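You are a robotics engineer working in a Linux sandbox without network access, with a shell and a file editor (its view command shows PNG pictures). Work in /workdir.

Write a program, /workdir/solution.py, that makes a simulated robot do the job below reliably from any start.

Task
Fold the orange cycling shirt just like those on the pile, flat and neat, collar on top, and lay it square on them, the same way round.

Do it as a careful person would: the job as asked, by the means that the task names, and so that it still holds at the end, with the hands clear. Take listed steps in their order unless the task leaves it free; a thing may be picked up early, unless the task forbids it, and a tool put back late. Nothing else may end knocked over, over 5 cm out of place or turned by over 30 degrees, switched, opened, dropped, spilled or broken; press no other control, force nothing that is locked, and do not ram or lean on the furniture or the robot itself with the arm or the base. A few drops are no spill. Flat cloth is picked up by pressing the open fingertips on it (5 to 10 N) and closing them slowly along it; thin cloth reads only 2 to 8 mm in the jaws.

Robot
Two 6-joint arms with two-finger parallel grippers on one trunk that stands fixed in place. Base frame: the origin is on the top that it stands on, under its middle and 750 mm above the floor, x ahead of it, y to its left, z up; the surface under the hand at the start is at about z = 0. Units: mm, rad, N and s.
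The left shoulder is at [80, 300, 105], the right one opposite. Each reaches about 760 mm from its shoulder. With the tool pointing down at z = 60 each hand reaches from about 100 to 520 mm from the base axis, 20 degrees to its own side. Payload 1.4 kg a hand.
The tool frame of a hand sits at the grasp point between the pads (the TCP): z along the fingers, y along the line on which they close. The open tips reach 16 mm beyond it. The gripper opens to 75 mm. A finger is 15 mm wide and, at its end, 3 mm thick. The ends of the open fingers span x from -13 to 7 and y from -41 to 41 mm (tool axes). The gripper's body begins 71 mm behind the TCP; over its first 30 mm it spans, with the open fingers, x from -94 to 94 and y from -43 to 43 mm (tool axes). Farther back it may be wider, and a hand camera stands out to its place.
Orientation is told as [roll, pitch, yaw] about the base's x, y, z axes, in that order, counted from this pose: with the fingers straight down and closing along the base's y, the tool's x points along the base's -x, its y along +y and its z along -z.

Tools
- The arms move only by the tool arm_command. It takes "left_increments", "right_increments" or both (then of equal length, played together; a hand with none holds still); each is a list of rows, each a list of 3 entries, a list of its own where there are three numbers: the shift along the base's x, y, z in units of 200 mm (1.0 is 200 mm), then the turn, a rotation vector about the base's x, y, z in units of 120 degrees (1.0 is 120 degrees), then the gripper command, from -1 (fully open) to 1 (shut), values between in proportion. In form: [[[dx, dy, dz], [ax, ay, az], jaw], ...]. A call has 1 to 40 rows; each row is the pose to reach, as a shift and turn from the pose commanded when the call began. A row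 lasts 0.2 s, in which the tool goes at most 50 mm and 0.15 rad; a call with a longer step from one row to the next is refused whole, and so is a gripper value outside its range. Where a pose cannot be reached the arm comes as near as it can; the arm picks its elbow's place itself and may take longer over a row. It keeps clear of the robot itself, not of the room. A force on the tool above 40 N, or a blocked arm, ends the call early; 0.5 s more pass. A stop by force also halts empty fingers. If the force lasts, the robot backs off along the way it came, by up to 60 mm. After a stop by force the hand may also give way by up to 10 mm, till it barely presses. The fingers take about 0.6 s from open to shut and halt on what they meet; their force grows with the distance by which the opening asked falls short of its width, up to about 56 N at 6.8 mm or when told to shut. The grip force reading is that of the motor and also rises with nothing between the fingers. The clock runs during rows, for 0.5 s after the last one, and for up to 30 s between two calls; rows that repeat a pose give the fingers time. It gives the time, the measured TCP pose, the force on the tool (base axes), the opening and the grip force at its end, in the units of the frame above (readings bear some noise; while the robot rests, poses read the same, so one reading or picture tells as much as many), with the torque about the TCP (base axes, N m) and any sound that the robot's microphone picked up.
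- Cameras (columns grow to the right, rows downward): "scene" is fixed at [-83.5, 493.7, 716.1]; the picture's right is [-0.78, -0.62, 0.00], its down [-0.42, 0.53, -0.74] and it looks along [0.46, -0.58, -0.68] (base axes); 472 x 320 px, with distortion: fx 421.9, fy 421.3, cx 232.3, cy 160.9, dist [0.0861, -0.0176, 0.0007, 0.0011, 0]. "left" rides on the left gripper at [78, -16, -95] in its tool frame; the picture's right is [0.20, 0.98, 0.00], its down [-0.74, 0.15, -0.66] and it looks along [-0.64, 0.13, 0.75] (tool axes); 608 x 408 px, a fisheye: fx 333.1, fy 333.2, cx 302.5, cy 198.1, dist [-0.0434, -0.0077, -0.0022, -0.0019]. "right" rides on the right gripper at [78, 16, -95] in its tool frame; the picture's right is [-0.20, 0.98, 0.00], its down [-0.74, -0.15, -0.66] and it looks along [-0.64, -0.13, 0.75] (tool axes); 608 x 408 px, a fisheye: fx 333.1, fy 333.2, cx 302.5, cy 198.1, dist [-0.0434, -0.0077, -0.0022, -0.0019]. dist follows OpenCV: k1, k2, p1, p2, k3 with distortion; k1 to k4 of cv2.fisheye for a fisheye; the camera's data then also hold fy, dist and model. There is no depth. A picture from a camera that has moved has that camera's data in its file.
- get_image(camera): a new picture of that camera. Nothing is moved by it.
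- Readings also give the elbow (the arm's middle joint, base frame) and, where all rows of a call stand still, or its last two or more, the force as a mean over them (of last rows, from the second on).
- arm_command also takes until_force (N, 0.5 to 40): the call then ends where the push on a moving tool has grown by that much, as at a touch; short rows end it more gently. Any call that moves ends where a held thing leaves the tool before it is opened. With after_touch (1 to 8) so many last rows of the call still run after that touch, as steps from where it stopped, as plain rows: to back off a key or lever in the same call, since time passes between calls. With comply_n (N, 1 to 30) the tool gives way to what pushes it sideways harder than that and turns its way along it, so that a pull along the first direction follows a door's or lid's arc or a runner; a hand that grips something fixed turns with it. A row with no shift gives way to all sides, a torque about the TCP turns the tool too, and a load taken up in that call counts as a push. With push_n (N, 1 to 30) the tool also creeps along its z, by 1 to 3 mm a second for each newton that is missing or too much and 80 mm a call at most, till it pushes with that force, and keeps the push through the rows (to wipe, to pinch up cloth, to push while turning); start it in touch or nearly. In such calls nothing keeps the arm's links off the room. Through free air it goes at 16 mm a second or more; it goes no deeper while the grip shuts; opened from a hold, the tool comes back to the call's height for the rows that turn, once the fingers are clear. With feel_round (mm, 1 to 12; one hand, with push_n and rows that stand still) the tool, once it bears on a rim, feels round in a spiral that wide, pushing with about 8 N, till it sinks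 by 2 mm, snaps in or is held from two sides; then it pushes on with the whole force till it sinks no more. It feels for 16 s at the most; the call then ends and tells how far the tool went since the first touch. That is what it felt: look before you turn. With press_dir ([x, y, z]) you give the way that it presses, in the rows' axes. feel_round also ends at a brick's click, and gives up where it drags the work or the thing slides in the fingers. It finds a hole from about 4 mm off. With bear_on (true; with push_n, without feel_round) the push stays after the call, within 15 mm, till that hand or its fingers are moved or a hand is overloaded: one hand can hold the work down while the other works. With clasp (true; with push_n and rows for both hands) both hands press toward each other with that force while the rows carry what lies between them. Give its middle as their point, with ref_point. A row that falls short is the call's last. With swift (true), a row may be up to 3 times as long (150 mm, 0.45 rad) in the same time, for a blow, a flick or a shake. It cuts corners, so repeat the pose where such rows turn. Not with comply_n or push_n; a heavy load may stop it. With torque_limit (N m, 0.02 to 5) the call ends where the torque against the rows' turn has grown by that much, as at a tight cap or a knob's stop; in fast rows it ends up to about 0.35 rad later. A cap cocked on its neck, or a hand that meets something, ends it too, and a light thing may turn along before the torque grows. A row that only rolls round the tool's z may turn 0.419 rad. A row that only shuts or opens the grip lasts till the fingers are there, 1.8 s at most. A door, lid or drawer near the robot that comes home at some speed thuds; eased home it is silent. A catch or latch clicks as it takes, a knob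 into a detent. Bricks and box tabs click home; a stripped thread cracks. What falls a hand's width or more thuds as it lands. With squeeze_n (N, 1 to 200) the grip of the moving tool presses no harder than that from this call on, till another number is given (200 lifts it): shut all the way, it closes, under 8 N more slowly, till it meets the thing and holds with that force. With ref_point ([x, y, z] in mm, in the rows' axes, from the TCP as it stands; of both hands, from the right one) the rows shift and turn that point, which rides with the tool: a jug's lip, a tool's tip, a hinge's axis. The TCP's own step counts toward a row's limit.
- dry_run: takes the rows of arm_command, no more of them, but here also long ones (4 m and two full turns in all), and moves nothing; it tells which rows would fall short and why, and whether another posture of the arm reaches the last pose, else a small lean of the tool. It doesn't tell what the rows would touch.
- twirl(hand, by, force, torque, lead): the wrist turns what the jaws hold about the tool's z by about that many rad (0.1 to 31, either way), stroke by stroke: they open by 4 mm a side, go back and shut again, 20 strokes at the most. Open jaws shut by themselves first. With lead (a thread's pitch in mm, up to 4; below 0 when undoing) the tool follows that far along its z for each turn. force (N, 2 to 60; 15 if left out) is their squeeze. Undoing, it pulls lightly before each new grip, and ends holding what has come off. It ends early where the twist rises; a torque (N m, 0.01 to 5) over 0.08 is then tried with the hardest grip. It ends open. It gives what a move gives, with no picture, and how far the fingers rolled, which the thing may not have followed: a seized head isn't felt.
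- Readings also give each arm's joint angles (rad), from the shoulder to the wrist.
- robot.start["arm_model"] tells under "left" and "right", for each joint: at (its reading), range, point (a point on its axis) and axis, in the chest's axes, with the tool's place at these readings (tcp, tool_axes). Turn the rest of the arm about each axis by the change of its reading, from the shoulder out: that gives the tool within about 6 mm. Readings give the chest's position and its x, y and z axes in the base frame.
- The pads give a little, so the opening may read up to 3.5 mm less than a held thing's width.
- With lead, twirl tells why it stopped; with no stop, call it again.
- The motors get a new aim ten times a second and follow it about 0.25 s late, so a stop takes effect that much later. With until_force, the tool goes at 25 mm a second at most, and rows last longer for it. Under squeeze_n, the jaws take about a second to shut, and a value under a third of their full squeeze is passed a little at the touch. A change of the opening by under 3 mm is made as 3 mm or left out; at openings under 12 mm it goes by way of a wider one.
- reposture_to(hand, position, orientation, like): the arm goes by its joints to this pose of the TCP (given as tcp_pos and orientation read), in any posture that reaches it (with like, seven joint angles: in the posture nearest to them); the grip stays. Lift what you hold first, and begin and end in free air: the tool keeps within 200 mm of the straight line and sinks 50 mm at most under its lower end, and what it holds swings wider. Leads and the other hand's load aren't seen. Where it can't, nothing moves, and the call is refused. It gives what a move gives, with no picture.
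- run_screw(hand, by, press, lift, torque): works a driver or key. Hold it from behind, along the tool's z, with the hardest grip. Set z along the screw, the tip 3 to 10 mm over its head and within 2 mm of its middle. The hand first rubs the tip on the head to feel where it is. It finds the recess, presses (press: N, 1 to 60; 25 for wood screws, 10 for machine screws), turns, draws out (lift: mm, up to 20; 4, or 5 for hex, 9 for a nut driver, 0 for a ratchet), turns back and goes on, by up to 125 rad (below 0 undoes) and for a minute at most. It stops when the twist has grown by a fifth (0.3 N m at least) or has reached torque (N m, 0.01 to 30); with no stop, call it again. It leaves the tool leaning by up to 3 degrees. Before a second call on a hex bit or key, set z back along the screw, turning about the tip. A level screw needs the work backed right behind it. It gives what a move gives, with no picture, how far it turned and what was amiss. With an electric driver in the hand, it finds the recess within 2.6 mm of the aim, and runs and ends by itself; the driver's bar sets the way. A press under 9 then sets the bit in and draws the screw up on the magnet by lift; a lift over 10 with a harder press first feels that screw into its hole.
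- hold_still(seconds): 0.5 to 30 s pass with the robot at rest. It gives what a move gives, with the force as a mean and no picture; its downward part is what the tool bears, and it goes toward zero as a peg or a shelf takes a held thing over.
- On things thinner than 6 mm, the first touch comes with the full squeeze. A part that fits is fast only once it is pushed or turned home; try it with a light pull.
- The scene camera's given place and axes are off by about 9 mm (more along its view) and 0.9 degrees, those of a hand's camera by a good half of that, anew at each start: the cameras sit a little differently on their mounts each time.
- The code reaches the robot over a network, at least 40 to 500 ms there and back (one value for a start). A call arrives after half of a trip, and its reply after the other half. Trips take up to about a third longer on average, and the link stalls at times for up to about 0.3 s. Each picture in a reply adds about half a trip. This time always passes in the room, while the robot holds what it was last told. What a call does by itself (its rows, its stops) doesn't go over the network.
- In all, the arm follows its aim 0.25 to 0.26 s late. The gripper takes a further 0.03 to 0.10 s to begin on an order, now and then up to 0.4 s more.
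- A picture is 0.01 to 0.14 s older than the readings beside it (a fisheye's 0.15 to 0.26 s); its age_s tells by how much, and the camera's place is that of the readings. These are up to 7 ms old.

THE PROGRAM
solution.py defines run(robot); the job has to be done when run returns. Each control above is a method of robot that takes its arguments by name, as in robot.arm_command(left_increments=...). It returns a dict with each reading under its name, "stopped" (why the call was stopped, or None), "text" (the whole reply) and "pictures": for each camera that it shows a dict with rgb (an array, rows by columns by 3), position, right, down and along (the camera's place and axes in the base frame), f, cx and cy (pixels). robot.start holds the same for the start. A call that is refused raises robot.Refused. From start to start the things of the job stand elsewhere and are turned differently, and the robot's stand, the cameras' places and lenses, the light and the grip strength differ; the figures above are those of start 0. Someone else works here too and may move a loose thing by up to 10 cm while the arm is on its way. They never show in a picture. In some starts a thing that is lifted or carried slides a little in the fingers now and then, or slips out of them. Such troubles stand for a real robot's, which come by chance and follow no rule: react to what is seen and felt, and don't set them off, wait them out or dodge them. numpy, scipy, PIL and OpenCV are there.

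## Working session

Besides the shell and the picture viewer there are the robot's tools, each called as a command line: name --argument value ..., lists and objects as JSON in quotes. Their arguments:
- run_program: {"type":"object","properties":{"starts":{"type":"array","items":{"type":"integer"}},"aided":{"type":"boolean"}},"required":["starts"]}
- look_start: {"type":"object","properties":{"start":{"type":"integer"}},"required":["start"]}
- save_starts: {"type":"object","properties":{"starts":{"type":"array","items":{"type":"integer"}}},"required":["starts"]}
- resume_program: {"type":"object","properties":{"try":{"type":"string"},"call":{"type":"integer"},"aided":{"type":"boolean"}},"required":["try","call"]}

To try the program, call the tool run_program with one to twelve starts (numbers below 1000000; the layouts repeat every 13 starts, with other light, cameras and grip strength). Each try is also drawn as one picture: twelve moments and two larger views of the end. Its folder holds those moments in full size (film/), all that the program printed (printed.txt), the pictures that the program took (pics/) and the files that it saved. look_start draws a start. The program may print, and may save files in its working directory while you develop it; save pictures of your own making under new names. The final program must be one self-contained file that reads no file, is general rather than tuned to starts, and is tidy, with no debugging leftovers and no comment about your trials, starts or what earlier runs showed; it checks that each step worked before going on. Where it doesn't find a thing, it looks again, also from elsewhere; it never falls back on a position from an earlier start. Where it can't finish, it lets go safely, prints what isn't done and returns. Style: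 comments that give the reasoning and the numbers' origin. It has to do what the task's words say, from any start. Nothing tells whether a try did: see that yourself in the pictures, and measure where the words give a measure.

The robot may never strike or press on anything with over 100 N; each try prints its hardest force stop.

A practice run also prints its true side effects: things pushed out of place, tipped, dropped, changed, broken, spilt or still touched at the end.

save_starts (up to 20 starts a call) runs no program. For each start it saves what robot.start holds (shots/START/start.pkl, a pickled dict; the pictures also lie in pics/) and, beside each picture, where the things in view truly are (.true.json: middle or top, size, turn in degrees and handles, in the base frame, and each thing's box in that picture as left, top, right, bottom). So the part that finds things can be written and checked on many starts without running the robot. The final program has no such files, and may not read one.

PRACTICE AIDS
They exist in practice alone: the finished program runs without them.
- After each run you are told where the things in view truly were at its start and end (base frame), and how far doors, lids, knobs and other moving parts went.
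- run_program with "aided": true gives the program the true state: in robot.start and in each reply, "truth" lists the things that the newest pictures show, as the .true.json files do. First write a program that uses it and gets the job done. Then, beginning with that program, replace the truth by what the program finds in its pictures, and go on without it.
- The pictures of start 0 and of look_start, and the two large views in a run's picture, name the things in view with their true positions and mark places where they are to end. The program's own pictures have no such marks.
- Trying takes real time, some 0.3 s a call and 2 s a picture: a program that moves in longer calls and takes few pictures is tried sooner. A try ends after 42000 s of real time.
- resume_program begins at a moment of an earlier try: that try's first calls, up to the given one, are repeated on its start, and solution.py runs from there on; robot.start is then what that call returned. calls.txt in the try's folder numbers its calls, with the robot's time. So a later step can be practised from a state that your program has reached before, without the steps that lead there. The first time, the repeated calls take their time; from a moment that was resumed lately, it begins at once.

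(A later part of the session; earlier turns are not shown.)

```bash
cd /workdir; cat dev/hooks.py dev/var.py dev/finals.py dev/mont.py dev/fk.sh dev/fake.py; ls runs | tail -30
```

```text
# ======================= development only =======================
import warnings; warnings.simplefilter('ignore')
import time as _time, pickle as _pickle, traceback as _tb
_S = dict(n=0, t0=_time.time(), views=[], job=None)
def _log(*a):
    with open('log.txt', 'a') as f: print(*a, file=f)
def _top(view, frame, z, ur, vr, res=1.0):
    U, V = np.meshgrid(np.arange(*ur, res), np.arange(*vr, res), indexing='ij')
    xy = frame.world(np.stack([U, V], -1)); c, A = view.pose()
    uv = project(view.lens, (np.dstack([xy, np.full(U.shape, z)]) - c) @ A.T).astype(np.float32)
    im = cv2.remap(np.ascontiguousarray(view.rgb[:, :, ::-1]), uv[..., 0], uv[..., 1], cv2.INTER_CUBIC)
    for u in range(-200, 600, 50):
        for v in range(-300, 301, 50):
            cv2.circle(im, (int((v - vr[0]) / res), int((u - ur[0]) / res)), 1, (255, 0, 0) if u and v else (0, 160, 0), -1)
    return im
def _save(im, tag):
    _S['n'] += 1; cv2.imwrite(f"v{_S['n']:02d}_{tag}.jpg", im, [1, 93])
def _keep(tag, view, frame):
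    _S['views'].append(dict(tag=tag, hand=view.arm.hand, lens=view.lens, pose=view.pose(), shut=view.shut, origin=frame.origin, angle=frame.angle))
    _pickle.dump(_S['views'], open('views.pkl', 'wb'))
_S['moves'] = []
def _detail(w):
    A, B = w
    for qa, qb in zip(w[A], w[B]):
        (pa, Ta), (pb, Tb) = A.tip(qa), B.tip(qb); v = unit(pa - pb); g0 = (np.zeros(3), 0, np.zeros(3))
        sa, sb = A.misfit(qa, g0, 0)[1], B.misfit(qb, g0, 0)[1]
        g = np.linalg.norm(sa[:, None] - sb, axis=-1) - A.RADII[:, None] - A.RADII
        d = lambda T: '%3.0f/%3.0f cam%4.1f' % (np.degrees(np.arcsin(T[:, 2] @ v)), np.degrees(np.arcsin(T[:2, 2] @ -normal(v))), T[:, 0] @ v)
        _log('  PLANDETAIL', np.round(pa), np.round(pb), 'sep %.0f gap %.0f' % (np.linalg.norm(pa - pb), g.min()), np.unravel_index(g.argmin(), g.shape)[0], np.unravel_index(g.argmin(), g.shape)[1], d(Ta), d(Tb), np.round(qa, 1), np.round(qb, 1))
    return True
def note(what, *a):
    r = np.round; job = _S['job']
    if what in ('hover', 'shut', 'pinched', 'apex', 'laid'):
        if what == 'pinched': _log('GAP', job.stage, *[x.read('finger_gap') for x in a])
        if what in SNAP.get(job.stage, ()):
            for arm in a:
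                v = arm.picture(); _keep(what, v, job.frame); _save(v.rgb[:, :, ::-1], job.stage + '_' + what + arm.hand[0])
            if what in ('apex', 'laid') and job.stage in SCENE: _save(job.robot.get_image(camera='scene')['pictures']['scene']['rgb'][:, :, ::-1], job.stage + '_' + what + 'S')
    elif what == 'moved':
        arm, rows, aim, o = a; tip, tool = arm.tip(); err = arm.read_pose()[0] - aim[0]; R = arm.reading
        _S['moves'].append(dict(hand=arm.hand, aim=aim, q=arm.posture() - arm.offsets, F=arm.read('wrist_force'), T=arm.read('wrist_torque'), o=o, text=R.get('text'), n=len(rows)))
        _pickle.dump(_S['moves'], open('moves.pkl', 'wb'))
        _log(f" t={R['time']:.1f} {arm.hand[0]} n={len(rows)} tip {r(tip)} err {r(err)} lean {np.degrees(np.arccos(-tool[2,2])):.0f} hd {np.degrees(bearing(tool[:,1])):.0f} F {arm.read('wrist_force')} gap {arm.read('finger_gap')} q {r(arm.posture(),1)}", 'sw' if o else '', R['stopped'] or '', 'SHORT '+R['text'].split('arm can:')[1].split(chr(10))[0][:110] if 'arm can:' in R.get('text','') else '')
        if R['stopped'] and 'held thing' not in R['stopped']: print('stop', job.stage, R['stopped'][15:70])
    elif what == 'plan' and len(a[0]) == 2: _detail(a[0]); _log('PLAN lr', round(a[1], 1))
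    elif what == 'plan':
        _log('PLAN', ''.join(x.hand[0] for x in a[0]), round(a[1], 1))
        for arm, way in a[0].items():
            for q in way: tip, T = arm.tip(q); _log('  PLANDETAIL', r(tip), 'reach %.0f lean %.0f hd %.0f' % (arm.reach(tip[:2]), np.degrees(np.arccos(-T[2, 2])), np.degrees(bearing(T[:, 1]))), r(q, 2))
    elif what == 'trouble': _log(_tb.format_exc())
    elif what == 'calibrated': _log('CAL', r(job.frame.origin), r(np.degrees(job.frame.angle), 1), r(job.shirt.corner), r(a[1], 2), [r(np.degrees(x.offsets), 1) for x in job.arms])
    elif what == 'pile': p = job.pile; _log('PILE', r(p.frame.origin), r(np.degrees(p.frame.angle), 1), r(p.length), r(p.width), p.height); a[1:] and _keep(what, a[1], p.frame)
    elif what == 'table': _save(np.clip(job.table.margins*1.5+(job.table.margins>0)*60,0,255).astype(np.uint8)[::-1,::-1].repeat(2,0).repeat(2,1), 'table')
    elif what == 'watch':
        _log('WATCH', a[1].arm.hand, r(job.frame.origin), r(np.degrees(job.frame.angle), 1), r(a[2], 2)); _keep(what, a[1], job.frame)
        _save(_top(a[1], job.frame, 6, (-50, 470), (-190, 190)), 'top')
    elif what == 'packet':
        p = job.packet; _log('PACKET', a[1].arm.hand, r(p.frame.origin), r(np.degrees(p.frame.angle), 1), r(p.length), r(p.width)); _keep(what, a[1], p.frame)
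        if not p.height: _save(_top(a[1], p.frame, 12, (-160, 160), (-150, 150), .7), 'pack')
        else: _save(_top(a[1], job.pile.frame, 52, (-160, 160), (-150, 150), .7), 'final')
    elif what == 'final':
        _keep(what, a[1], job.pile.frame); _save(_top(a[1], job.pile.frame, 55, (-160, 160), (-150, 150), .7), 'final')
    else: _log(what.upper(), *[r(x, 2) if isinstance(x, (np.ndarray, float)) else x for x in a])
def _staged(name):
    fn = getattr(Job, name)
    def g(self, *a, **k):
        self.stage = name; _log('==', name); out = fn(self, *a, **k)
        if out is False: _log('FAILED', name)
        return out
    setattr(Job, name, g)
for _n in ('survey', 'fold_sleeve', 'slide', 'fold_in_half', 'lay', 'push_pile', 'pat_sides'): _staged(_n)
_init = Job.__init__
def _init2(self, robot): _init(self, robot); _S['job'] = self
Job.__init__ = _init2
_run = run
def run(robot):
    if 'truth' in robot.start:
        neck = [t for t in robot.start['truth'] if 'orange' in t['name']][0]['neck']
        key = int(np.argmin(np.linalg.norm(np.array(NECKS) - neck[:2], axis=1)))
        P.update(VARIANTS.get(key, {})); SLOPE[0] = max(0.2, P['tilt'] + 0.05); _log('VARIANT', VARIANTS.get(key))
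    try: _run(robot)
    except Exception: _log(_tb.format_exc()); print(_tb.format_exc()[-120:])
    _log('real', round(_time.time() - _S['t0']))
NECKS=[[78.0, 8.0], [94.0, 34.0], [71.0, 1.0], [94.0, 2.0], [301.0, -393.0], [268.0, -405.0], [293.0, -365.0], [75.0, -7.0], [82.0, -34.0], [86.0, 65.0], [290.0, -404.0], [273.0, -378.0], [291.0, -401.0]]
SNAP=dict(lay=('pinched',), pat_sides=('laid',)); SCENE=()
_a=dict(); _b=dict(tilt=0.45); _c=dict(vh=64, wide=9); _d=dict(_b, **_c)
VARIANTS={4:_a, 1:_a, 11:_a, 5:_b, 2:_b, 7:_b, 6:_c, 0:_c, 12:_c, 10:_d, 3:_d, 9:_d, 8:_a}
exec(open('/workdir/dev/viz.py').read())
# usage: finals.py run starts scale cols indices(comma)
ims=[]; r=sys.argv[1]
for s in sys.argv[2].split(','):
    fs=sorted(glob.glob(f'/workdir/runs/{r}_start{s}/v*final.jpg'))
    for idx in map(int,sys.argv[5].split(',')):
        if idx>=len(fs) or not fs: im=np.zeros((458,429,3),np.uint8)
        else:
            im=cv2.imread(fs[idx])
            c=lambda u,v:(int((v+150)/.7),int((u+160)/.7))
            cv2.rectangle(im,c(-114.5,-94.5),c(114.5,94.5),(0,255,0),1)
        ims.append(lab(cv2.resize(im,None,fx=float(sys.argv[3]),fy=float(sys.argv[3]),interpolation=cv2.INTER_AREA),f'{s}:{idx}'))
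m=tile(ims,int(sys.argv[4])); cv2.imwrite('/workdir/dev/m.png',m); print(m.shape)
exec(open('/workdir/dev/viz.py').read())
# usage: mont.py run starts(comma) pattern(comma) scale [cols]
run=sys.argv[1]; starts=sys.argv[2].split(','); pats=sys.argv[3].split(','); sc=float(sys.argv[4])
rows=[]
for s in starts:
    fs=sorted(f for p in pats for f in glob.glob(f'/workdir/runs/{run}_start{s}/v*{p}.jpg'))
    rows.append([lab(cv2.resize(cv2.imread(f),None,fx=sc,fy=sc,interpolation=cv2.INTER_AREA),s+' '+os.path.basename(f)[1:-4]) for f in fs])
if len(sys.argv)>5: n=int(sys.argv[5]); ims=sum(rows,[])
else:
    n=max(map(len,rows)); b=np.zeros((10,10,3),np.uint8); ims=sum([r+[b]*(n-len(r)) for r in rows],[])
m=tile(ims,n); cv2.imwrite('/workdir/dev/m.png',m); print(m.shape)
#!/bin/sh
# usage: fk.sh a b ... : runs the stand-in robot on these starts, two at a time; logs in /tmp/fk_N
for s in "$@"; do echo $s; done | xargs -P2 -I{} sh -c 'sed "s#/tmp/fk#/tmp/fk_{}#g" /workdir/dev/fake.py > /tmp/fake_{}.py; OMP_NUM_THREADS=1 OPENBLAS_NUM_THREADS=1 python3 /tmp/fake_{}.py {} 2>&1 | uniq -w 22 | tail -12'
"""A stand-in robot: ideal arms, and flat drawings of ideal folds. Catches crashes and unreachable rows."""
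import pickle,json,sys,time,os
os.makedirs('/tmp/fk',exist_ok=True); src=open('/workdir/solution.py').read()
exec(open('/workdir/dev/lib.py').read())
os.chdir('/tmp/fk')
class Fake:
    class Refused(Exception): pass
    def __init__(s,i,G):
        s.G=G
        s.start=pickle.load(open(f'/workdir/shots/{i}/start.pkl','rb'))
        s.start['truth']=t=json.load(open(f'/workdir/shots/{i}/pics/000_scene.true.json'))['things']
        c=np.array(t[0]['own_corners'])[:,:2]; n=np.array(t[0]['neck'][:2])
        s.frame=G['Frame'](n,G['bearing']((c[0]+c[1])/2-n)); s.pile=G['Frame'](t[1]['centre'][:2],np.radians(t[1]['yaw']-90))
        s.r={k:v for k,v in s.start.items() if k!='arm_model'}
        s.k={h:Kin(s.start,h) for h in('left','right')}
        s.c={h:[np.array(s.r[h+'_tcp_pos']),rpy(s.r[h+'_orientation'])] for h in s.k}
        s.q={h:s.k[h].q0.copy() for h in s.k}; s.pinches=0; s.cam={}
        for h in s.k:
            p=s.start['pictures'][h]; R=s.c[h][1]; s.cam[h]=(cam_axes(p)@R,R.T@(p['position']-s.c[h][0]))
        for h in s.k: s.start['pictures'][h]=s.get_image(h)['pictures'][h]
    def arm_command(s,left_increments=None,right_increments=None,swift=False,push_n=None,**kw):
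        s.r=dict(s.r); n=0; tr={}
        for h,rows in(('left',left_increments),('right',right_increments)):
            if not rows: continue
            assert len(rows)<=40; n=len(rows)
            p0,Q0=s.c[h]; pl,Ql=p0,Q0
            for d,a,j in rows:
                p=p0+200*np.array(d); Q=rotv(np.array(a)*2*np.pi/3)@Q0; m=3 if swift else 1
                assert np.linalg.norm(p-pl)<=50*m and np.linalg.norm(logr(Q@Ql.T))<=.15*m,('step',p-pl,logr(Q@Ql.T))
                assert -1<=j<=1
                q,e=s.k[h].ik(p,Q,s.q[h],margin=0)
                if e>1: print('   !!! unreachable',h,np.round(p),round(e,1),np.round(q,2))
                if swift and p[2]<30: print('   !!! low swift',h,np.round(p))
                s.q[h]=q; pl,Ql=p,Q; tr.setdefault(h,[]).append(q)
            
            s.c[h]=[p,Q]
            s.r[h+'_tcp_pos']=list(p); s.r[h+'_orientation']=list(Rot.from_matrix(Q@R0).as_euler('xyz'))
            s.r[h+'_joint angles']=list(np.insert(s.q[h],2,0)); s.r[h+'_finger_gap']=max(2.5,(1-j)*37.5)
            s.r[h+'_wrist_force']=[0,0,6.0 if push_n else 0]; s.r['stopped']=None
        if '_S' in s.G and s.G['_S']['job']:
            J=s.G['_S']['job'].arms; gl=(np.zeros(3),0,np.zeros(3))
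            for i in range(n):
                sp=[a.misfit(tr[a.hand][i] if a.hand in tr else s.q[a.hand],gl,0)[1] for a in J]
                g=(np.linalg.norm(sp[0][:,None]-sp[1],axis=-1)-J[0].RADII[:,None]-J[0].RADII).min()
                if g<18: print('   !!! arms close',round(g),s.G['_S']['job'].stage,i,n,swift)
        s.r['time']+=.2*n+.8+(1 if push_n else 0)
        return s.r
    def dry_run(s,**k): return {'text':'x'}
    def hold_still(s,seconds): return s.r
    def get_image(s,camera):
        s.r['time']+=.4; G=s.G
        pic=dict(s.start['pictures'][camera])
        if camera!='scene':
            p,R=s.c[camera]; A=s.cam[camera][0]@R.T
            pic.update(position=p+R@s.cam[camera][1],right=A[0],down=A[1],along=A[2])
            im=np.full((408,608,3),50,np.uint8)
            def draw(fr,poly,z,col):
                P=fr.world(G['along_line'](np.vstack([poly,poly[:1]]),5))
                cv2.fillPoly(im,[np.round(project0(pic,np.c_[P,np.full(len(P),z)])*8).astype(np.int32)],col,cv2.LINE_AA,3)
            yy,xx=np.mgrid[:408,:608]; d=G['unproject'](pic,np.c_[xx.ravel(),yy.ravel()][::1].astype(float))@A if not hasattr(s,'ray'+camera) else getattr(s,'ray'+camera)@A
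            setattr(s,'ray'+camera,d@A.T); X=pic['position'][:2]+d[:,:2]*(-pic['position'][2]/np.minimum(d[:,2:],-.01))
            ok=(X[:,0]<545)&(X[:,0]>-100) if s.frame.origin[1]>-200 else (X.sum(1)<600)&(X[:,0]-X[:,1]<1100)
            for b in ((0,0),(60,300),(60,-300)): ok&=np.hypot(*(X-b).T)>(45 if b[1]==0 else 70)
            im[ok.reshape(408,608)]=215
            cut=G['Shirt'].CUT; k=s.pinches
            def half(sl,co,L=433): return cut if not sl else np.vstack([cut[:5],[(5,92)]+([(L,80)] if co else [(300,97),(433,100)])])
            def both(a,b): return np.vstack([a[::-1],b[1:]*[1,-1]])
            pk=both(half(1,1,208),half(1,1,208))
            job=G['_S']['job'] if '_S' in G else None
            draw(job.pile.frame if job and job.table else s.pile,pk-[96,0],32,(60,130,200))
            log=open('log.txt').read() if os.path.exists('log.txt') else ''
            fr=job.frame if job and job.frame and 'fold_sleeve' in log else s.frame
            k=log.count('GAP fold_sleeve'); c=0; k=min(k,2) if k!=1 or True else k
            if job and job.packet: draw(job.packet.frame,pk-[96,0],job.packet.height+9,(235,120,50))
            else: draw(fr,both(half(k>0,c>0),half(k>1,c>1)),3,(235,120,50))
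            pic['rgb']=im
        return {'pictures':{camera:pic},'truth':s.start['truth'],'stopped':None,'text':'taken'}
for i in map(int,sys.argv[1:]):
    os.system('rm -f /tmp/fk/*'); G={}; exec(compile(src,'solution.py','exec'),G)
    t=time.process_time(); f=Fake(i,G); G['run'](f)
    L=open('log.txt').read().split('\n') if os.path.exists('log.txt') else []
    print('start',i,'sim %.0f cpu %.1f'%(f.r['time'],time.process_time()-t),' '.join(l[5:].replace(' ','') if l.startswith('PLAN') else l for l in L if l.startswith(('PLAN ','GOAL','STEPS','STRIP','TRAILED','LAYSTRAIN'))))
016_start3
016_start4
016_start5
016_start6
016_start8
016_start9
017_start0
017_start1
017_start10
017_start11
017_start12
017_start2
017_start3
017_start4
017_start5
017_start6
017_start7
017_start8
019_start13
019_start14
019_start15
019_start16
019_start17
019_start18
019_start19
019_start20
019_start22
019_start23
019_start24
019_start25
```

```bash
cd /workdir; python3 dev/finals.py 019 13,14,15,17,18,19,20,22,24,25 0.75 5 0; cp dev/m.png /tmp/m1.png; python3 dev/mont.py 019 14,17 top,pack 0.6; cp dev/m.png /tmp/m2.png; ls runs/019_start14 runs/019_start14/film
```

```text
(692, 1620, 3)
(628, 1554, 3)
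runs/019_start14:
calls.txt
film
film.png
log.txt
moves.pkl
pics
printed.txt
solution.py
v01_table.jpg
v02_top.jpg
v03_top.jpg
v04_pack.jpg
v05_pack.jpg
v06_pack.jpg
v07_lay_pinchedl.jpg
v08_lay_pinchedr.jpg
v09_final.jpg
v10_pat_sides_laidl.jpg
v11_pat_sides_laidr.jpg
v12_final.jpg
v13_final.jpg
v14_final.jpg
views.pkl

runs/019_start14/film:
00_0s.png
01_23s.png
02_44s.png
03_60s.png
04_81s.png
05_100s.png
06_117s.png
07_144s.png
08_175s.png
09_208s.png
10_249s.png
11_282s.png
```

View /tmp/m1.png

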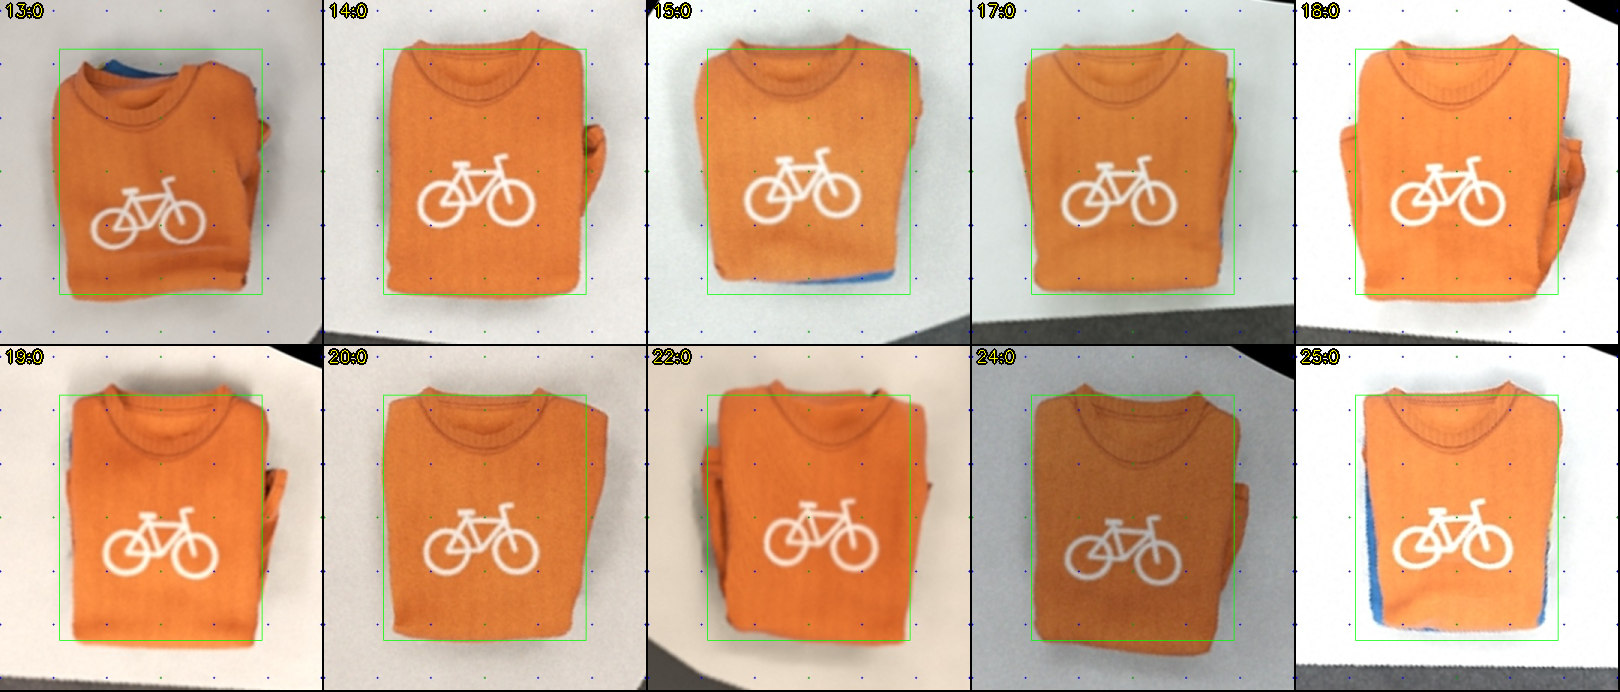

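View /tmp/m2.png

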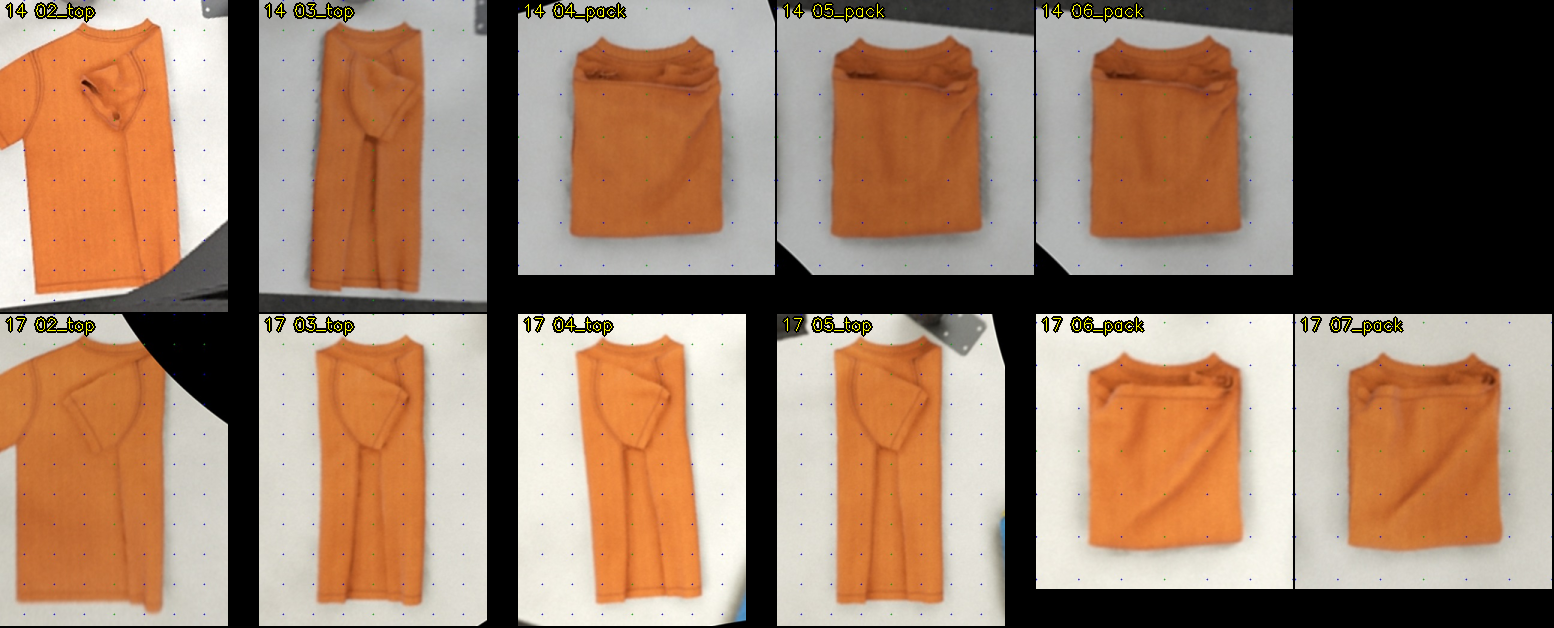

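```bash
cd /workdir; tail -4 runs/017_start0/solution.py; grep -n "VARIANT" runs/017_start*/log.txt; python3 dev/finals.py 017 0,1,2,3,4,5,6,7,8,10,11,12 0.62 6 0; diff old/src17/d_job.py src/d_job.py | sed -n 1,400p | grep -n "^<" | sed -n 40,140p
```

```text
_Y=dict(grip='fold', hem_short=40, lay_short=33, drop=12, lay_iron=16, fold_inset=26, relay=False)
_X=dict(relay=False)
VARIANTS={0:_X, 1:dict(_X, hem_short=26), 2:dict(_X, fold_open=56, fold_in=14, lay_short=52), 3:dict(_X, hem_short=10), 7:dict(_X, drop=22, fold_inset=26), 8:_Y,
          4:_X, 5:_Y, 6:dict(_X, hem_mirror=0), 10:dict(_X, hem_short=26), 11:dict(_X, fold_open=56, fold_in=14, lay_short=52), 12:_Y}
runs/017_start0/log.txt:1:VARIANT {'relay': False}
runs/017_start1/log.txt:1:VARIANT {'relay': False, 'hem_short': 26}
runs/017_start10/log.txt:1:VARIANT {'relay': False, 'hem_short': 26}
runs/017_start11/log.txt:1:VARIANT {'relay': False, 'fold_open': 56, 'fold_in': 14, 'lay_short': 52}
runs/017_start12/log.txt:1:VARIANT {'grip': 'fold', 'hem_short': 40, 'lay_short': 33, 'drop': 12, 'lay_iron': 16, 'fold_inset': 26, 'relay': False}
runs/017_start2/log.txt:1:VARIANT {'relay': False, 'fold_open': 56, 'fold_in': 14, 'lay_short': 52}
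runs/017_start3/log.txt:1:VARIANT {'relay': False, 'hem_short': 10}
runs/017_start4/log.txt:1:VARIANT {'relay': False}
runs/017_start5/log.txt:1:VARIANT {'grip': 'fold', 'hem_short': 40, 'lay_short': 33, 'drop': 12, 'lay_iron': 16, 'fold_inset': 26, 'relay': False}
runs/017_start6/log.txt:1:VARIANT {'relay': False, 'hem_mirror': 0}
runs/017_start7/log.txt:1:VARIANT {'relay': False, 'drop': 22, 'fold_inset': 26}
runs/017_start8/log.txt:1:VARIANT {'grip': 'fold', 'hem_short': 40, 'lay_short': 33, 'drop': 12, 'lay_iron': 16, 'fold_inset': 26, 'relay': False}
(572, 1608, 3)
140:<         for _ in range(4):
141:<             kind = None if away(*only(self.pile.frame))[0] < 28 else self.best_push(away)
147:<                 return
151:<             self.packet.frame = self.pile.frame
152:<             self.watch_packet()
153:<             self.pile.frame = self.packet.frame.moved(*under)
165:<         grip = self.strain(packet.length / 2 - 20, origins, angles, 430, 250) if P['grip'] == 'collar' else self.strain(-packet.length / 2, origins, angles, 450, 250)
166:<         cost = (grip + 5 * np.maximum(radius - room, 0)
170:<         frame, outward = packet.frame, 1
171:<         if P['grip'] == 'collar':
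172:<             frame, aim, outward = frame.moved([0, 0], np.pi), aim.moved([0, 0], np.pi), -1
173:<         local = frame.local(self.outline)
177:<         if P['grip'] == 'collar':
178:<             corners[:, 0] = corners[:, 0].mean()
179:<         corners = frame.world(corners)
183:<         for side in (facing * outward, -facing * outward):
187:<             way = [aim_at(fold.world([0, side * half]), packet.height + 2, fold.angle, [-P['tilt'], -0.25 * side] @ fold.axes)]
191:<         let_go(ways, (-16 if P['grip'] == 'collar' else 16) * aim.axes[0], 34, P['lay_iron'])
210:<         aim = self.pile.frame
212:<             if self.lay(aim):
213:<                 break
219:<         if self.misfit() > 18 and P['relay'] and self.lay(aim):
224:<     def run(self):
225:<         self.survey()
229:<                 if folded or attempt:
230:<                     self.watch(folded)
231:<                 if self.fold_sleeve(side, attempt):
239:<                 raise Trouble("a sleeve could not be pinched")
243:<         self.watch(folded)
248:<             self.watch(folded)
249:<         for attempt in range(4):
254:<             self.watch(folded)
258:<         self.watch_pile()
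259:<         self.home = self.pile.frame
270:<         self.watch_packet()
272:<         if not P['stop']:
281:<             for arm in self.arms:
282:<                 arm.park()
287:<     try:
288:<         job.run()
289:<     except Trouble as trouble:
290:<         print("Not done:", trouble)
```

View /workdir/dev/m.png

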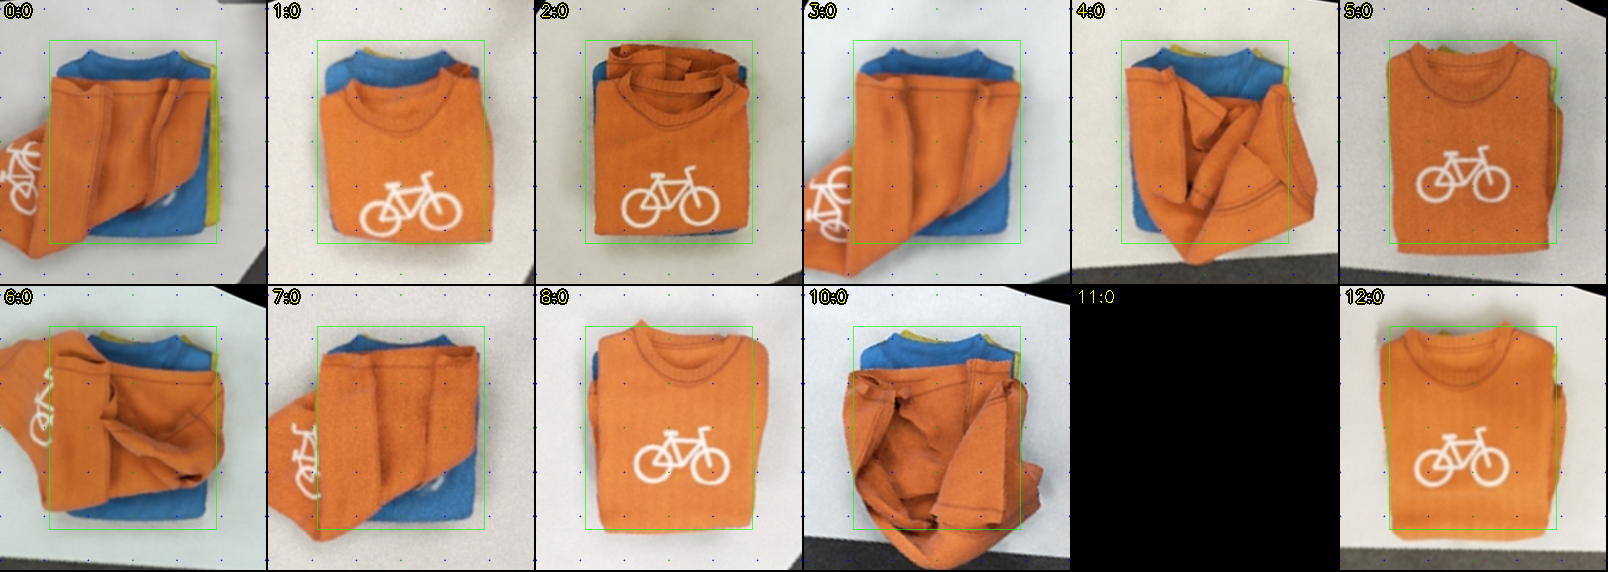

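```bash
cd /workdir; grep -n "CAL" runs/019_start23/log.txt; awk '/== lay/{f=1} f' runs/019_start23/log.txt | cut -c1-260 | head -60; echo ------; grep -n -B8 -A12 "SHORT" runs/019_start16/log.txt | cut -c1-260 | head -70; grep -h SHORT runs/019_*/log.txt | sed 's/.*SHORT//' | cut -c1-90 | sort | uniq -c | sort -rn | head -20
```

```text
12:CAL [ 281. -409.] 36.6 [435. 166.] 0.49 [array([ 2.6,  0.5, -1.3, -3.1,  1.5,  0.9]), array([-1.5,  0.2,  1.1,  1.8,  0.3,  0.2])]
== lay
CORNERS [106.19  62.53 116.67 -57.47]
  PLANDETAIL [283. -96.   9.] [ 323. -209.    9.] sep 120 gap 38 9 14 -25/ 22 cam 0.9  17/ 23 cam 1.0 [ 1.2  0.5  1.7  0.5  2.  -0.2] [-0.1 -0.1  2.5  0.5  1.1  1.2]
  PLANDETAIL [286. -93.  59.] [ 327. -210.   59.] sep 124 gap 35 11 14 -25/ 10 cam 0.9  15/ 15 cam 1.0 [ 1.1  0.4  1.6  0.7  1.7 -0.2] [-0.  -0.1  2.2  0.9  1.2  1.2]
  PLANDETAIL [306. -86. 163.] [ 348. -203.  163.] sep 124 gap 45 11 14 -31/  7 cam 0.9  14/ 18 cam 1.0 [ 1.   0.3  1.3  1.   1.6 -0.2] [ 0.  -0.1  1.8  1.2  1.2  1.2]
  PLANDETAIL [341. -73. 280.] [ 383. -190.  280.] sep 124 gap 72 11 14 -42/ 10 cam 0.7  13/ 28 cam 1.0 [ 0.9  0.3  0.9  1.1  1.5 -0.4] [0.  0.  1.3 1.4 1.2 1.3]
  PLANDETAIL [274. -23. 280.] [ 334. -132.  280.] sep 124 gap 60 11 14 -32/  1 cam 0.8  14/ 27 cam 1.0 [ 1.   0.3  0.9  1.5  1.6 -0.1] [ 0.2 -0.1  1.3  1.5  1.2  1.3]
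  PLANDETAIL [205.  27. 280.] [282. -70. 280.] sep 124 gap 69 9 14 -30/ -5 cam 0.9  17/ 25 cam 1.0 [ 1.1 -0.   1.2  1.5  1.6  0.2] [ 0.5 -0.1  1.4  1.5  1.2  1.4]
  PLANDETAIL [139.  74. 280.] [230.  -9. 280.] sep 124 gap 77 9 14 -29/-13 cam 0.9  20/ 23 cam 0.9 [ 1.1 -0.3  1.4  1.5  1.6  0.5] [ 0.7 -0.   1.3  1.5  1.2  1.5]
  PLANDETAIL [154.  91. 246.] [245.   7. 246.] sep 124 gap 45 9 14 -25/ -6 cam 0.9  18/ 17 cam 1.0 [ 1.1 -0.3  1.5  1.5  1.6  0.4] [0.7 0.1 1.3 1.5 1.2 1.5]
  PLANDETAIL [191. 131. 199.] [282.  48. 199.] sep 124 gap 34 9 14 -21/  7 cam 0.9  19/ 12 cam 0.9 [ 1.  -0.3  1.7  1.4  1.8  0.3] [0.8 0.4 1.1 1.5 1.2 1.5]
  PLANDETAIL [220. 164. 160.] [312.  80. 160.] sep 124 gap 35 9 14 -13/ 15 cam 1.0  19/  9 cam 0.9 [ 0.9 -0.3  1.9  1.4  1.9  0.1] [0.8 0.6 0.9 1.5 1.2 1.5]
  PLANDETAIL [250. 196. 119.] [342. 112. 119.] sep 124 gap 35 9 14 -10/ 19 cam 1.0  16/  9 cam 1.0 [ 0.8 -0.2  2.   1.2  1.9 -0. ] [0.8 0.8 0.8 1.4 1.3 1.6]
  PLANDETAIL [272. 220.  86.] [364. 137.  85.] sep 124 gap 34 9 14 -10/ 23 cam 1.0  15/ 12 cam 1.0 [ 0.7 -0.2  2.2  1.   2.  -0.1] [0.8 0.9 0.8 1.3 1.3 1.6]
  PLANDETAIL [287. 237.  54.] [379. 153.  54.] sep 124 gap 34 9 14 -14/ 24 cam 1.0  12/ 14 cam 1.0 [ 0.6 -0.3  2.4  0.8  1.9 -0.3] [0.8 0.9 0.8 1.2 1.4 1.6]
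PLAN lr 16.7
 t=181.5 r n=4 tip [ 317. -216.  116.] err [-5. -7. -3.] lean 31 hd 16 F [1.4 0.2 0.4] gap 44.2 q [-0.1 -0.3  2.2  0.9  1.1  1.2] sw  
 t=183.6 l n=7 tip [280. -93. 119.] err [-3.  3. -0.] lean 37 hd 21 F [0.5 0.2 0.1] gap 44.5 q [ 1.2  0.3  1.6  0.7  1.9 -0.2] sw  
 t=184.7 l n=2 tip [282. -98.  68.] err [-0. -2.  5.] lean 34 hd 21 F [0.  0.1 1.2] gap 44.5 q [ 1.2  0.4  1.6  0.6  1.9 -0.2]   
 t=184.7 r n=2 tip [ 323. -212.   66.] err [-1. -3.  2.] lean 29 hd 17 F [-1.  -1.5 -0.1] gap 44.2 q [-0.1 -0.2  2.3  0.8  1.1  1.2]   
INPLACE left 28 [5.41 2.44] 0.67
INPLACE right 90 [-4.41 -4.81] 0.99
 t=186.6 l n=1 tip [286. -95.  45.] err [-2. -3.  4.] lean 35 hd 27 F [-2.2  2.2 -0.2] gap 44.5 q [ 1.2  0.4  1.7  0.5  1.9 -0.1]   
 t=186.6 r n=1 tip [ 320. -215.   42.] err [ 1. -3.  1.] lean 28 hd 16 F [1.6 1.  2. ] gap 44.2 q [-0.1 -0.1  2.4  0.7  1.1  1.2]   
 t=187.9 l n=3 tip [288. -94.  16.] err [-0. -1.  6.] lean 34 hd 27 F [ 0.  -1.8  1.7] gap 44.5 q [ 1.2  0.4  1.7  0.5  1.9 -0.1]   
 t=187.9 r n=3 tip [ 322. -214.   11.] err [ 2. -3.  3.] lean 28 hd 17 F [-0.5  0.3  1.6] gap 44.2 q [-0.1 -0.   2.4  0.5  1.1  1.2]   
 t=192.4 l n=18 tip [278. -91.   7.] err [ 15. -31.  29.] lean 31 hd 25 F [ 0.3 -2.9  8.6] gap 3.9 q [ 1.2  0.5  1.7  0.5  1.9 -0.1]   
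 t=192.4 r n=18 tip [ 316. -217.    5.] err [17. 11. 22.] lean 26 hd 17 F [ 0.  -0.5  7.9] gap 6.5 q [-0.1 -0.   2.4  0.6  1.2  1.2]   
 t=194.3 l n=6 tip [285. -92.  24.] err [-3.  0. -9.] lean 33 hd 26 F [-0.2 -0.3 -2.2] gap 3.9 q [ 1.2  0.4  1.7  0.5  1.9 -0.1]   
 t=194.3 r n=6 tip [ 315. -213.   29.] err [-3. -2. -3.] lean 27 hd 16 F [ 2.7 -0.6 -0.4] gap 4.9 q [-0.1 -0.1  2.4  0.7  1.1  1.2]   
GAP lay 3.9 4.9
 t=197.9 l n=11 tip [344. -74. 270.] err [ 0. -3. -9.] lean 43 hd 20 F [ 0.  -1.5  0.2] gap 3.9 q [ 0.9  0.3  0.9  1.1  1.5 -0.4]   
 t=197.9 r n=11 tip [ 380. -194.  280.] err [-1. -3.  0.] lean 30 hd 19 F [ 2.2 -0.4  3.2] gap 4.7 q [0.  0.  1.2 1.5 1.2 1.3]   
 t=201.1 l n=12 tip [140.  73. 281.] err [ 1. -2.  2.] lean 32 hd 45 F [ 1.  -0.9  0.7] gap 3.6 q [ 1.1 -0.3  1.4  1.5  1.6  0.4]   
 t=201.1 r n=12 tip [231. -12. 280.] err [ 1. -3.  0.] lean 31 hd 47 F [-1.7 -1.3 -3.8] gap 4.7 q [ 0.7 -0.   1.3  1.5  1.2  1.5]   
 t=203.8 l n=22 tip [202. 139. 187.] err [-74. -92. 135.] lean 21 hd 48 F [-0.3 -1.4  0.9] gap 3.6 q [ 1.  -0.3  1.8  1.4  1.8  0.2]   SHORT  row 10 (row 10: the arm would meet the other arm; short by 8.0 mm and 0.017 rad)
 t=203.8 r n=22 tip [296.  63. 182.] err [-79. -95. 127.] lean 22 hd 46 F [-3.1 -3.1 -3. ] gap 4.7 q [0.8 0.5 1.  1.4 1.2 1.5]   SHORT  row 10 (row 10: the arm would meet the other arm; short by 8.0 mm and 0.017 rad)
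STOPPED the right hand fell short 8
 t=205.7 l n=17 tip [202. 143. 188.] err [-75. -89. 136.] lean 20 hd 48 F [-0.2 -0.4  1.4] gap 3.6 q [ 1.  -0.3  1.8  1.4  1.8  0.2]   SHORT  row 6 (row 6: the arm would meet the other arm; short by 8.0 mm and 0.017 rad)
 t=205.7 r n=17 tip [301.  68. 181.] err [-73. -90. 125.] lean 23 hd 47 F [-1.3 -1.3 -1.3] gap 4.4 q [0.7 0.6 0.9 1.5 1.2 1.5]   SHORT  row 6 (row 6: the arm would meet the other arm; short by 8.0 mm and 0.017 rad)
STOPPED the right hand fell short 8
 t=206.9 l n=17 tip [192. 131. 198.] err [-84. -99. 146.] lean 20 hd 48 F [ 1.   0.4 -2.8] gap 3.6 q [ 1.  -0.3  1.7  1.4  1.8  0.2]   SHORT  row 2 (row 2: the arm would meet the other arm; short by 10.0 mm and 0.0 rad)
 t=206.9 r n=17 tip [294.  61. 191.] err [-80. -97. 134.] lean 24 hd 47 F [2.5 2.7 0.9] gap 4.4 q [0.7 0.5 1.  1.5 1.2 1.5]   SHORT  row 2 (row 2: the arm would meet the other arm; short by 10.0 mm and 0.0 rad)
STOPPED the right hand fell short 8
 t=208.7 l n=33 tip [157.  95. 244.] err [-138.  179.  224.] lean 25 hd 48 F [ 1.1  1.1 -2.5] gap 3.6 q [ 1.1 -0.3  1.6  1.5  1.6  0.4]   SHORT  row 5 (row 5: joint 4 at its end (1 is at the shoulder); short by 11.0 mm and 0.017 rad)
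 t=208.7 r n=33 tip [251.  17. 244.] err [-78. 231. 224.] lean 25 hd 48 F [2.1 3.5 2.7] gap 4.7 q [0.7 0.2 1.2 1.5 1.2 1.5]   SHORT  row 5 (row 5: joint 4 at its end (1 is at the shoulder); short by 11.0 mm and 0.017 rad)
 t=210.6 l n=4 tip [158.  92. 258.] err [-6.  5. 10.] lean 28 hd 48 F [ 0.3 -0.5 -1.4] gap 29.6 q [ 1.1 -0.3  1.5  1.5  1.6  0.4]   
 t=210.6 r n=4 tip [250.  16. 256.] err [-5. 10.  8.] lean 27 hd 48 F [2.7 3.1 3.1] gap 29.6 q [0.7 0.2 1.1 1.5 1.2 1.5]   
 t=211.7 l n=2 tip [157.  92. 258.] err [  5.  -5. -31.] lean 28 hd 48 F [ 0.2  0.5 -1. ] gap 29.6 q [ 1.1 -0.3  1.5  1.5  1.6  0.4]   SHORT  row 1 (row 1: joint 4 at its end (1 is at the shoulder); short by 23.0 mm and 0.052 rad)
 t=211.7 r n=2 tip [250.  14. 276.] err [-14.  19. -16.] lean 29 hd 48 F [-0.7 -0.2 -2.2] gap 29.6 q [0.7 0.2 1.1 1.5 1.2 1.5]   SHORT  row 1 (row 1: joint 4 at its end (1 is at the shoulder); short by 23.0 mm and 0.052 rad)
FAILED lay
 t=213.4 r n=5 tip [ 344. -356.  215.] err [-6.  7. -4.] lean 23 hd 77 F [-0.6  0.1 -0.1] gap 29.6 q [-0.2 -0.1  1.5  1.3  1.7  0. ] sw  
 t=215.7 l n=7 tip [349. 150. 426.] err [  3.   1. -19.] lean 55 hd -167 F [-0.5 -0.1 -2.3] gap 0.0 q [ 0.2 -0.2  1.1  1.3  1.2  1.9] sw  
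 t=217.5 l n=3 tip [357.  37. 306.] err [ 7.  0. -6.] lean 35 hd 171 F [ 0.2 -0.1  0. ] gap 0.0 q [0.5 0.1 1.2 1.4 1.2 1.9] sw  
Traceback (most recent call last):
  File "solution.py", line 1506, in run
    step()
    ~~~~^^
  File "solution.py", line 1490, in run
    self.stack()
------
284-PACKET right [253.  59.] 0.9 238.0 188.0
285-MISFIT [-13.  -6. -10.   9.] [-5. -1.  2.  8. 12. -4.] [-5.04  3.46] -0.02
286-== pat_sides
287-  PLANDETAIL [223. 188.  34.] [234. -78.  34.] sep 266 gap 53 14 9   0/ -0 cam-1.0   0/  0 cam-1.0 [ 0.4 -0.3  2.4  1.1  1.6  2. ] [ 1.   0.2  1.9  1.   1.6 -0.6]
288-  PLANDETAIL [225. 146.  34.] [232. -36.  34.] sep 182 gap 34 14 9 -10/ -3 cam-1.0  10/ -2 cam-1.0 [ 0.4 -0.3  2.4  1.   1.4  2. ] [ 1.   0.2  1.9  0.9  1.4 -0.6]
289-PLAN lr 6.9
290- t=264.4 r n=9 tip [230. -67. 143.] err [-4. 11. -1.] lean 7 hd -176 F [1.7 2.  1.6] gap 49.9 q [ 1.   0.1  1.6  1.3  1.6 -0.6] sw  
291- t=266.1 l n=5 tip [234. 180. 147.] err [10. -8.  3.] lean 13 hd 172 F [0.8 0.9 0.1] gap 50.2 q [ 0.2 -0.3  2.   1.5  1.3  1.6] sw  
292: t=267.4 l n=3 tip [231. 180. 100.] err [ 8. -8. 11.] lean 3 hd 177 F [0.8 0.7 0.4] gap 50.2 q [ 0.4 -0.3  2.1  1.4  1.6  2. ]   SHORT  row 3 (row 3: joint 6 at its end (1 is at the shoulder); short by 7.0 mm and 0.052 rad)
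293: t=267.4 r n=3 tip [229. -67.  92.] err [-5. 10.  3.] lean 4 hd -176 F [ 0.  -0.2  1. ] gap 49.9 q [ 1.   0.1  1.8  1.2  1.5 -0.6]   SHORT  row 3 (row 3: joint 6 at its end (1 is at the shoulder); short by 7.0 mm and 0.052 rad)
294- t=268.8 l n=3 tip [230. 180.  43.] err [ 7. -8.  9.] lean 2 hd 179 F [-0.2 -0.4  0.4] gap 50.2 q [ 0.4 -0.3  2.3  1.1  1.6  2. ]   
295- t=268.8 r n=3 tip [229. -66.  38.] err [-4. 11.  3.] lean 3 hd -176 F [0.  1.7 1.6] gap 49.9 q [ 1.   0.2  1.9  1.   1.6 -0.6]   
296- t=270.6 l n=5 tip [230. 154.  30.] err [6. 7. 4.] lean 8 hd 178 F [-0.2  2.7  0.4] gap 50.2 q [ 0.4 -0.2  2.4  1.   1.4  2. ]   
297- t=270.6 r n=5 tip [226. -42.  34.] err [-6. -6.  3.] lean 9 hd -176 F [ 1.7 -2.2  2. ] gap 49.9 q [ 1.   0.2  1.9  0.9  1.5 -0.6]   
298- t=273.5 l n=7 tip [229. 183. 128.] err [ 6. -5.  3.] lean 5 hd 178 F [-0.9  0.6 -1.8] gap 50.2 q [ 0.4 -0.3  2.   1.5  1.5  1.9]   
299- t=273.5 r n=7 tip [228. -68. 118.] err [-5. 10. -5.] lean 7 hd -176 F [ 1.3 -0.3 -0.9] gap 49.9 q [ 1.   0.1  1.7  1.2  1.6 -0.6]   
300- t=275.2 l n=5 tip [326. 435. 226.] err [ 5. -8.  7.] lean 25 hd 119 F [-1.4 -2.  -2.2] gap 50.2 q [-0.4 -0.1  1.4  1.3  1.6  0. ] sw  
301- t=278.0 r n=9 tip [311.  66. 354.] err [-6. 10.  1.] lean 39 hd 23 F [1.2 1.1 2.9] gap 0.0 q [0.9 0.3 0.7 1.5 1.5 1.9] sw  
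302-PACKET right [254.  59.] 0.4 238.0 184.0
303-MISFIT [-14.  -7. -10.  10.] [-3.  3.  1.  7.  8. -4.] [-4.82  3.44] -0.03
304-STEPS 457.7 68.46
305-== push_pile
--
329-STEPS 130.11 27.03
330-== push_pile
331-GOAL [  2. 120.   2.] [289.49 470.86] -23.78
332-PLAN l 21.2
333-  PLANDETAIL [519. 328.   7.] reach 460 lean 3 hd 49 [ 0.01  1.    0.75  1.41  1.61 -0.7 ]
334-  PLANDETAIL [495. 346.   7.] reach 438 lean 9 hd 50 [-0.    0.99  0.8   1.46  1.68 -0.7 ]
335-  PLANDETAIL [453. 392.   7.] reach 403 lean 15 hd 57 [-0.1   0.92  0.97  1.46  1.73 -0.65]
336-  PLANDETAIL [405. 433.   7.] reach 370 lean 21 hd 66 [-0.2   0.86  1.12  1.46  1.78 -0.59]
337: t=302.1 l n=10 tip [428. 439. 359.] err [-87. 107. 225.] lean 39 hd -159 F [-0.1 -0.8 -0.9] gap 74.1 q [-0.5  0.2  0.7  1.5  1.5  1.5] sw  SHORT  row 2 (row 2: joint 4 at its end (1 is at the shoulder); short by 12.0 mm and 0.122 rad)
338-Traceback (most recent call last):
339-  File "solution.py", line 1506, in run
340-    step()
341-    ~~~~^^
342-  File "solution.py", line 1497, in tidy_up
343-    self.put_pile_back()
344-    ~~~~~~~~~~~~~~~~~~^^
345-  File "solution.py", line 1350, in put_pile_back
346-    self.push_pile(kind)
347-    ~~~~~~~~~~~~~~^^^^^^
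348-  File "solution.py", line 1578, in g
349-    self.stage = name; _log('==', name); out = fn(self, *a, **k)
      2   row 6 (row 6: the arm would meet the other arm; short by 8.0 mm and 0.017 rad)
      2   row 5 (row 5: joint 4 at its end (1 is at the shoulder); short by 11.0 mm and 0.017 rad)
      2   row 3 (row 3: joint 6 at its end (1 is at the shoulder); short by 7.0 mm and 0.052 rad)
      2   row 2 (row 2: the arm would meet the other arm; short by 10.0 mm and 0.0 rad)
      2   row 10 (row 10: the arm would meet the other arm; short by 8.0 mm and 0.017 rad)
      2   row 1 (row 1: joint 4 at its end (1 is at the shoulder); short by 23.0 mm and 0.052 rad)
      1   row 2 (row 2: joint 4 at its end (1 is at the shoulder); short by 12.0 mm and 0.122 rad)
```

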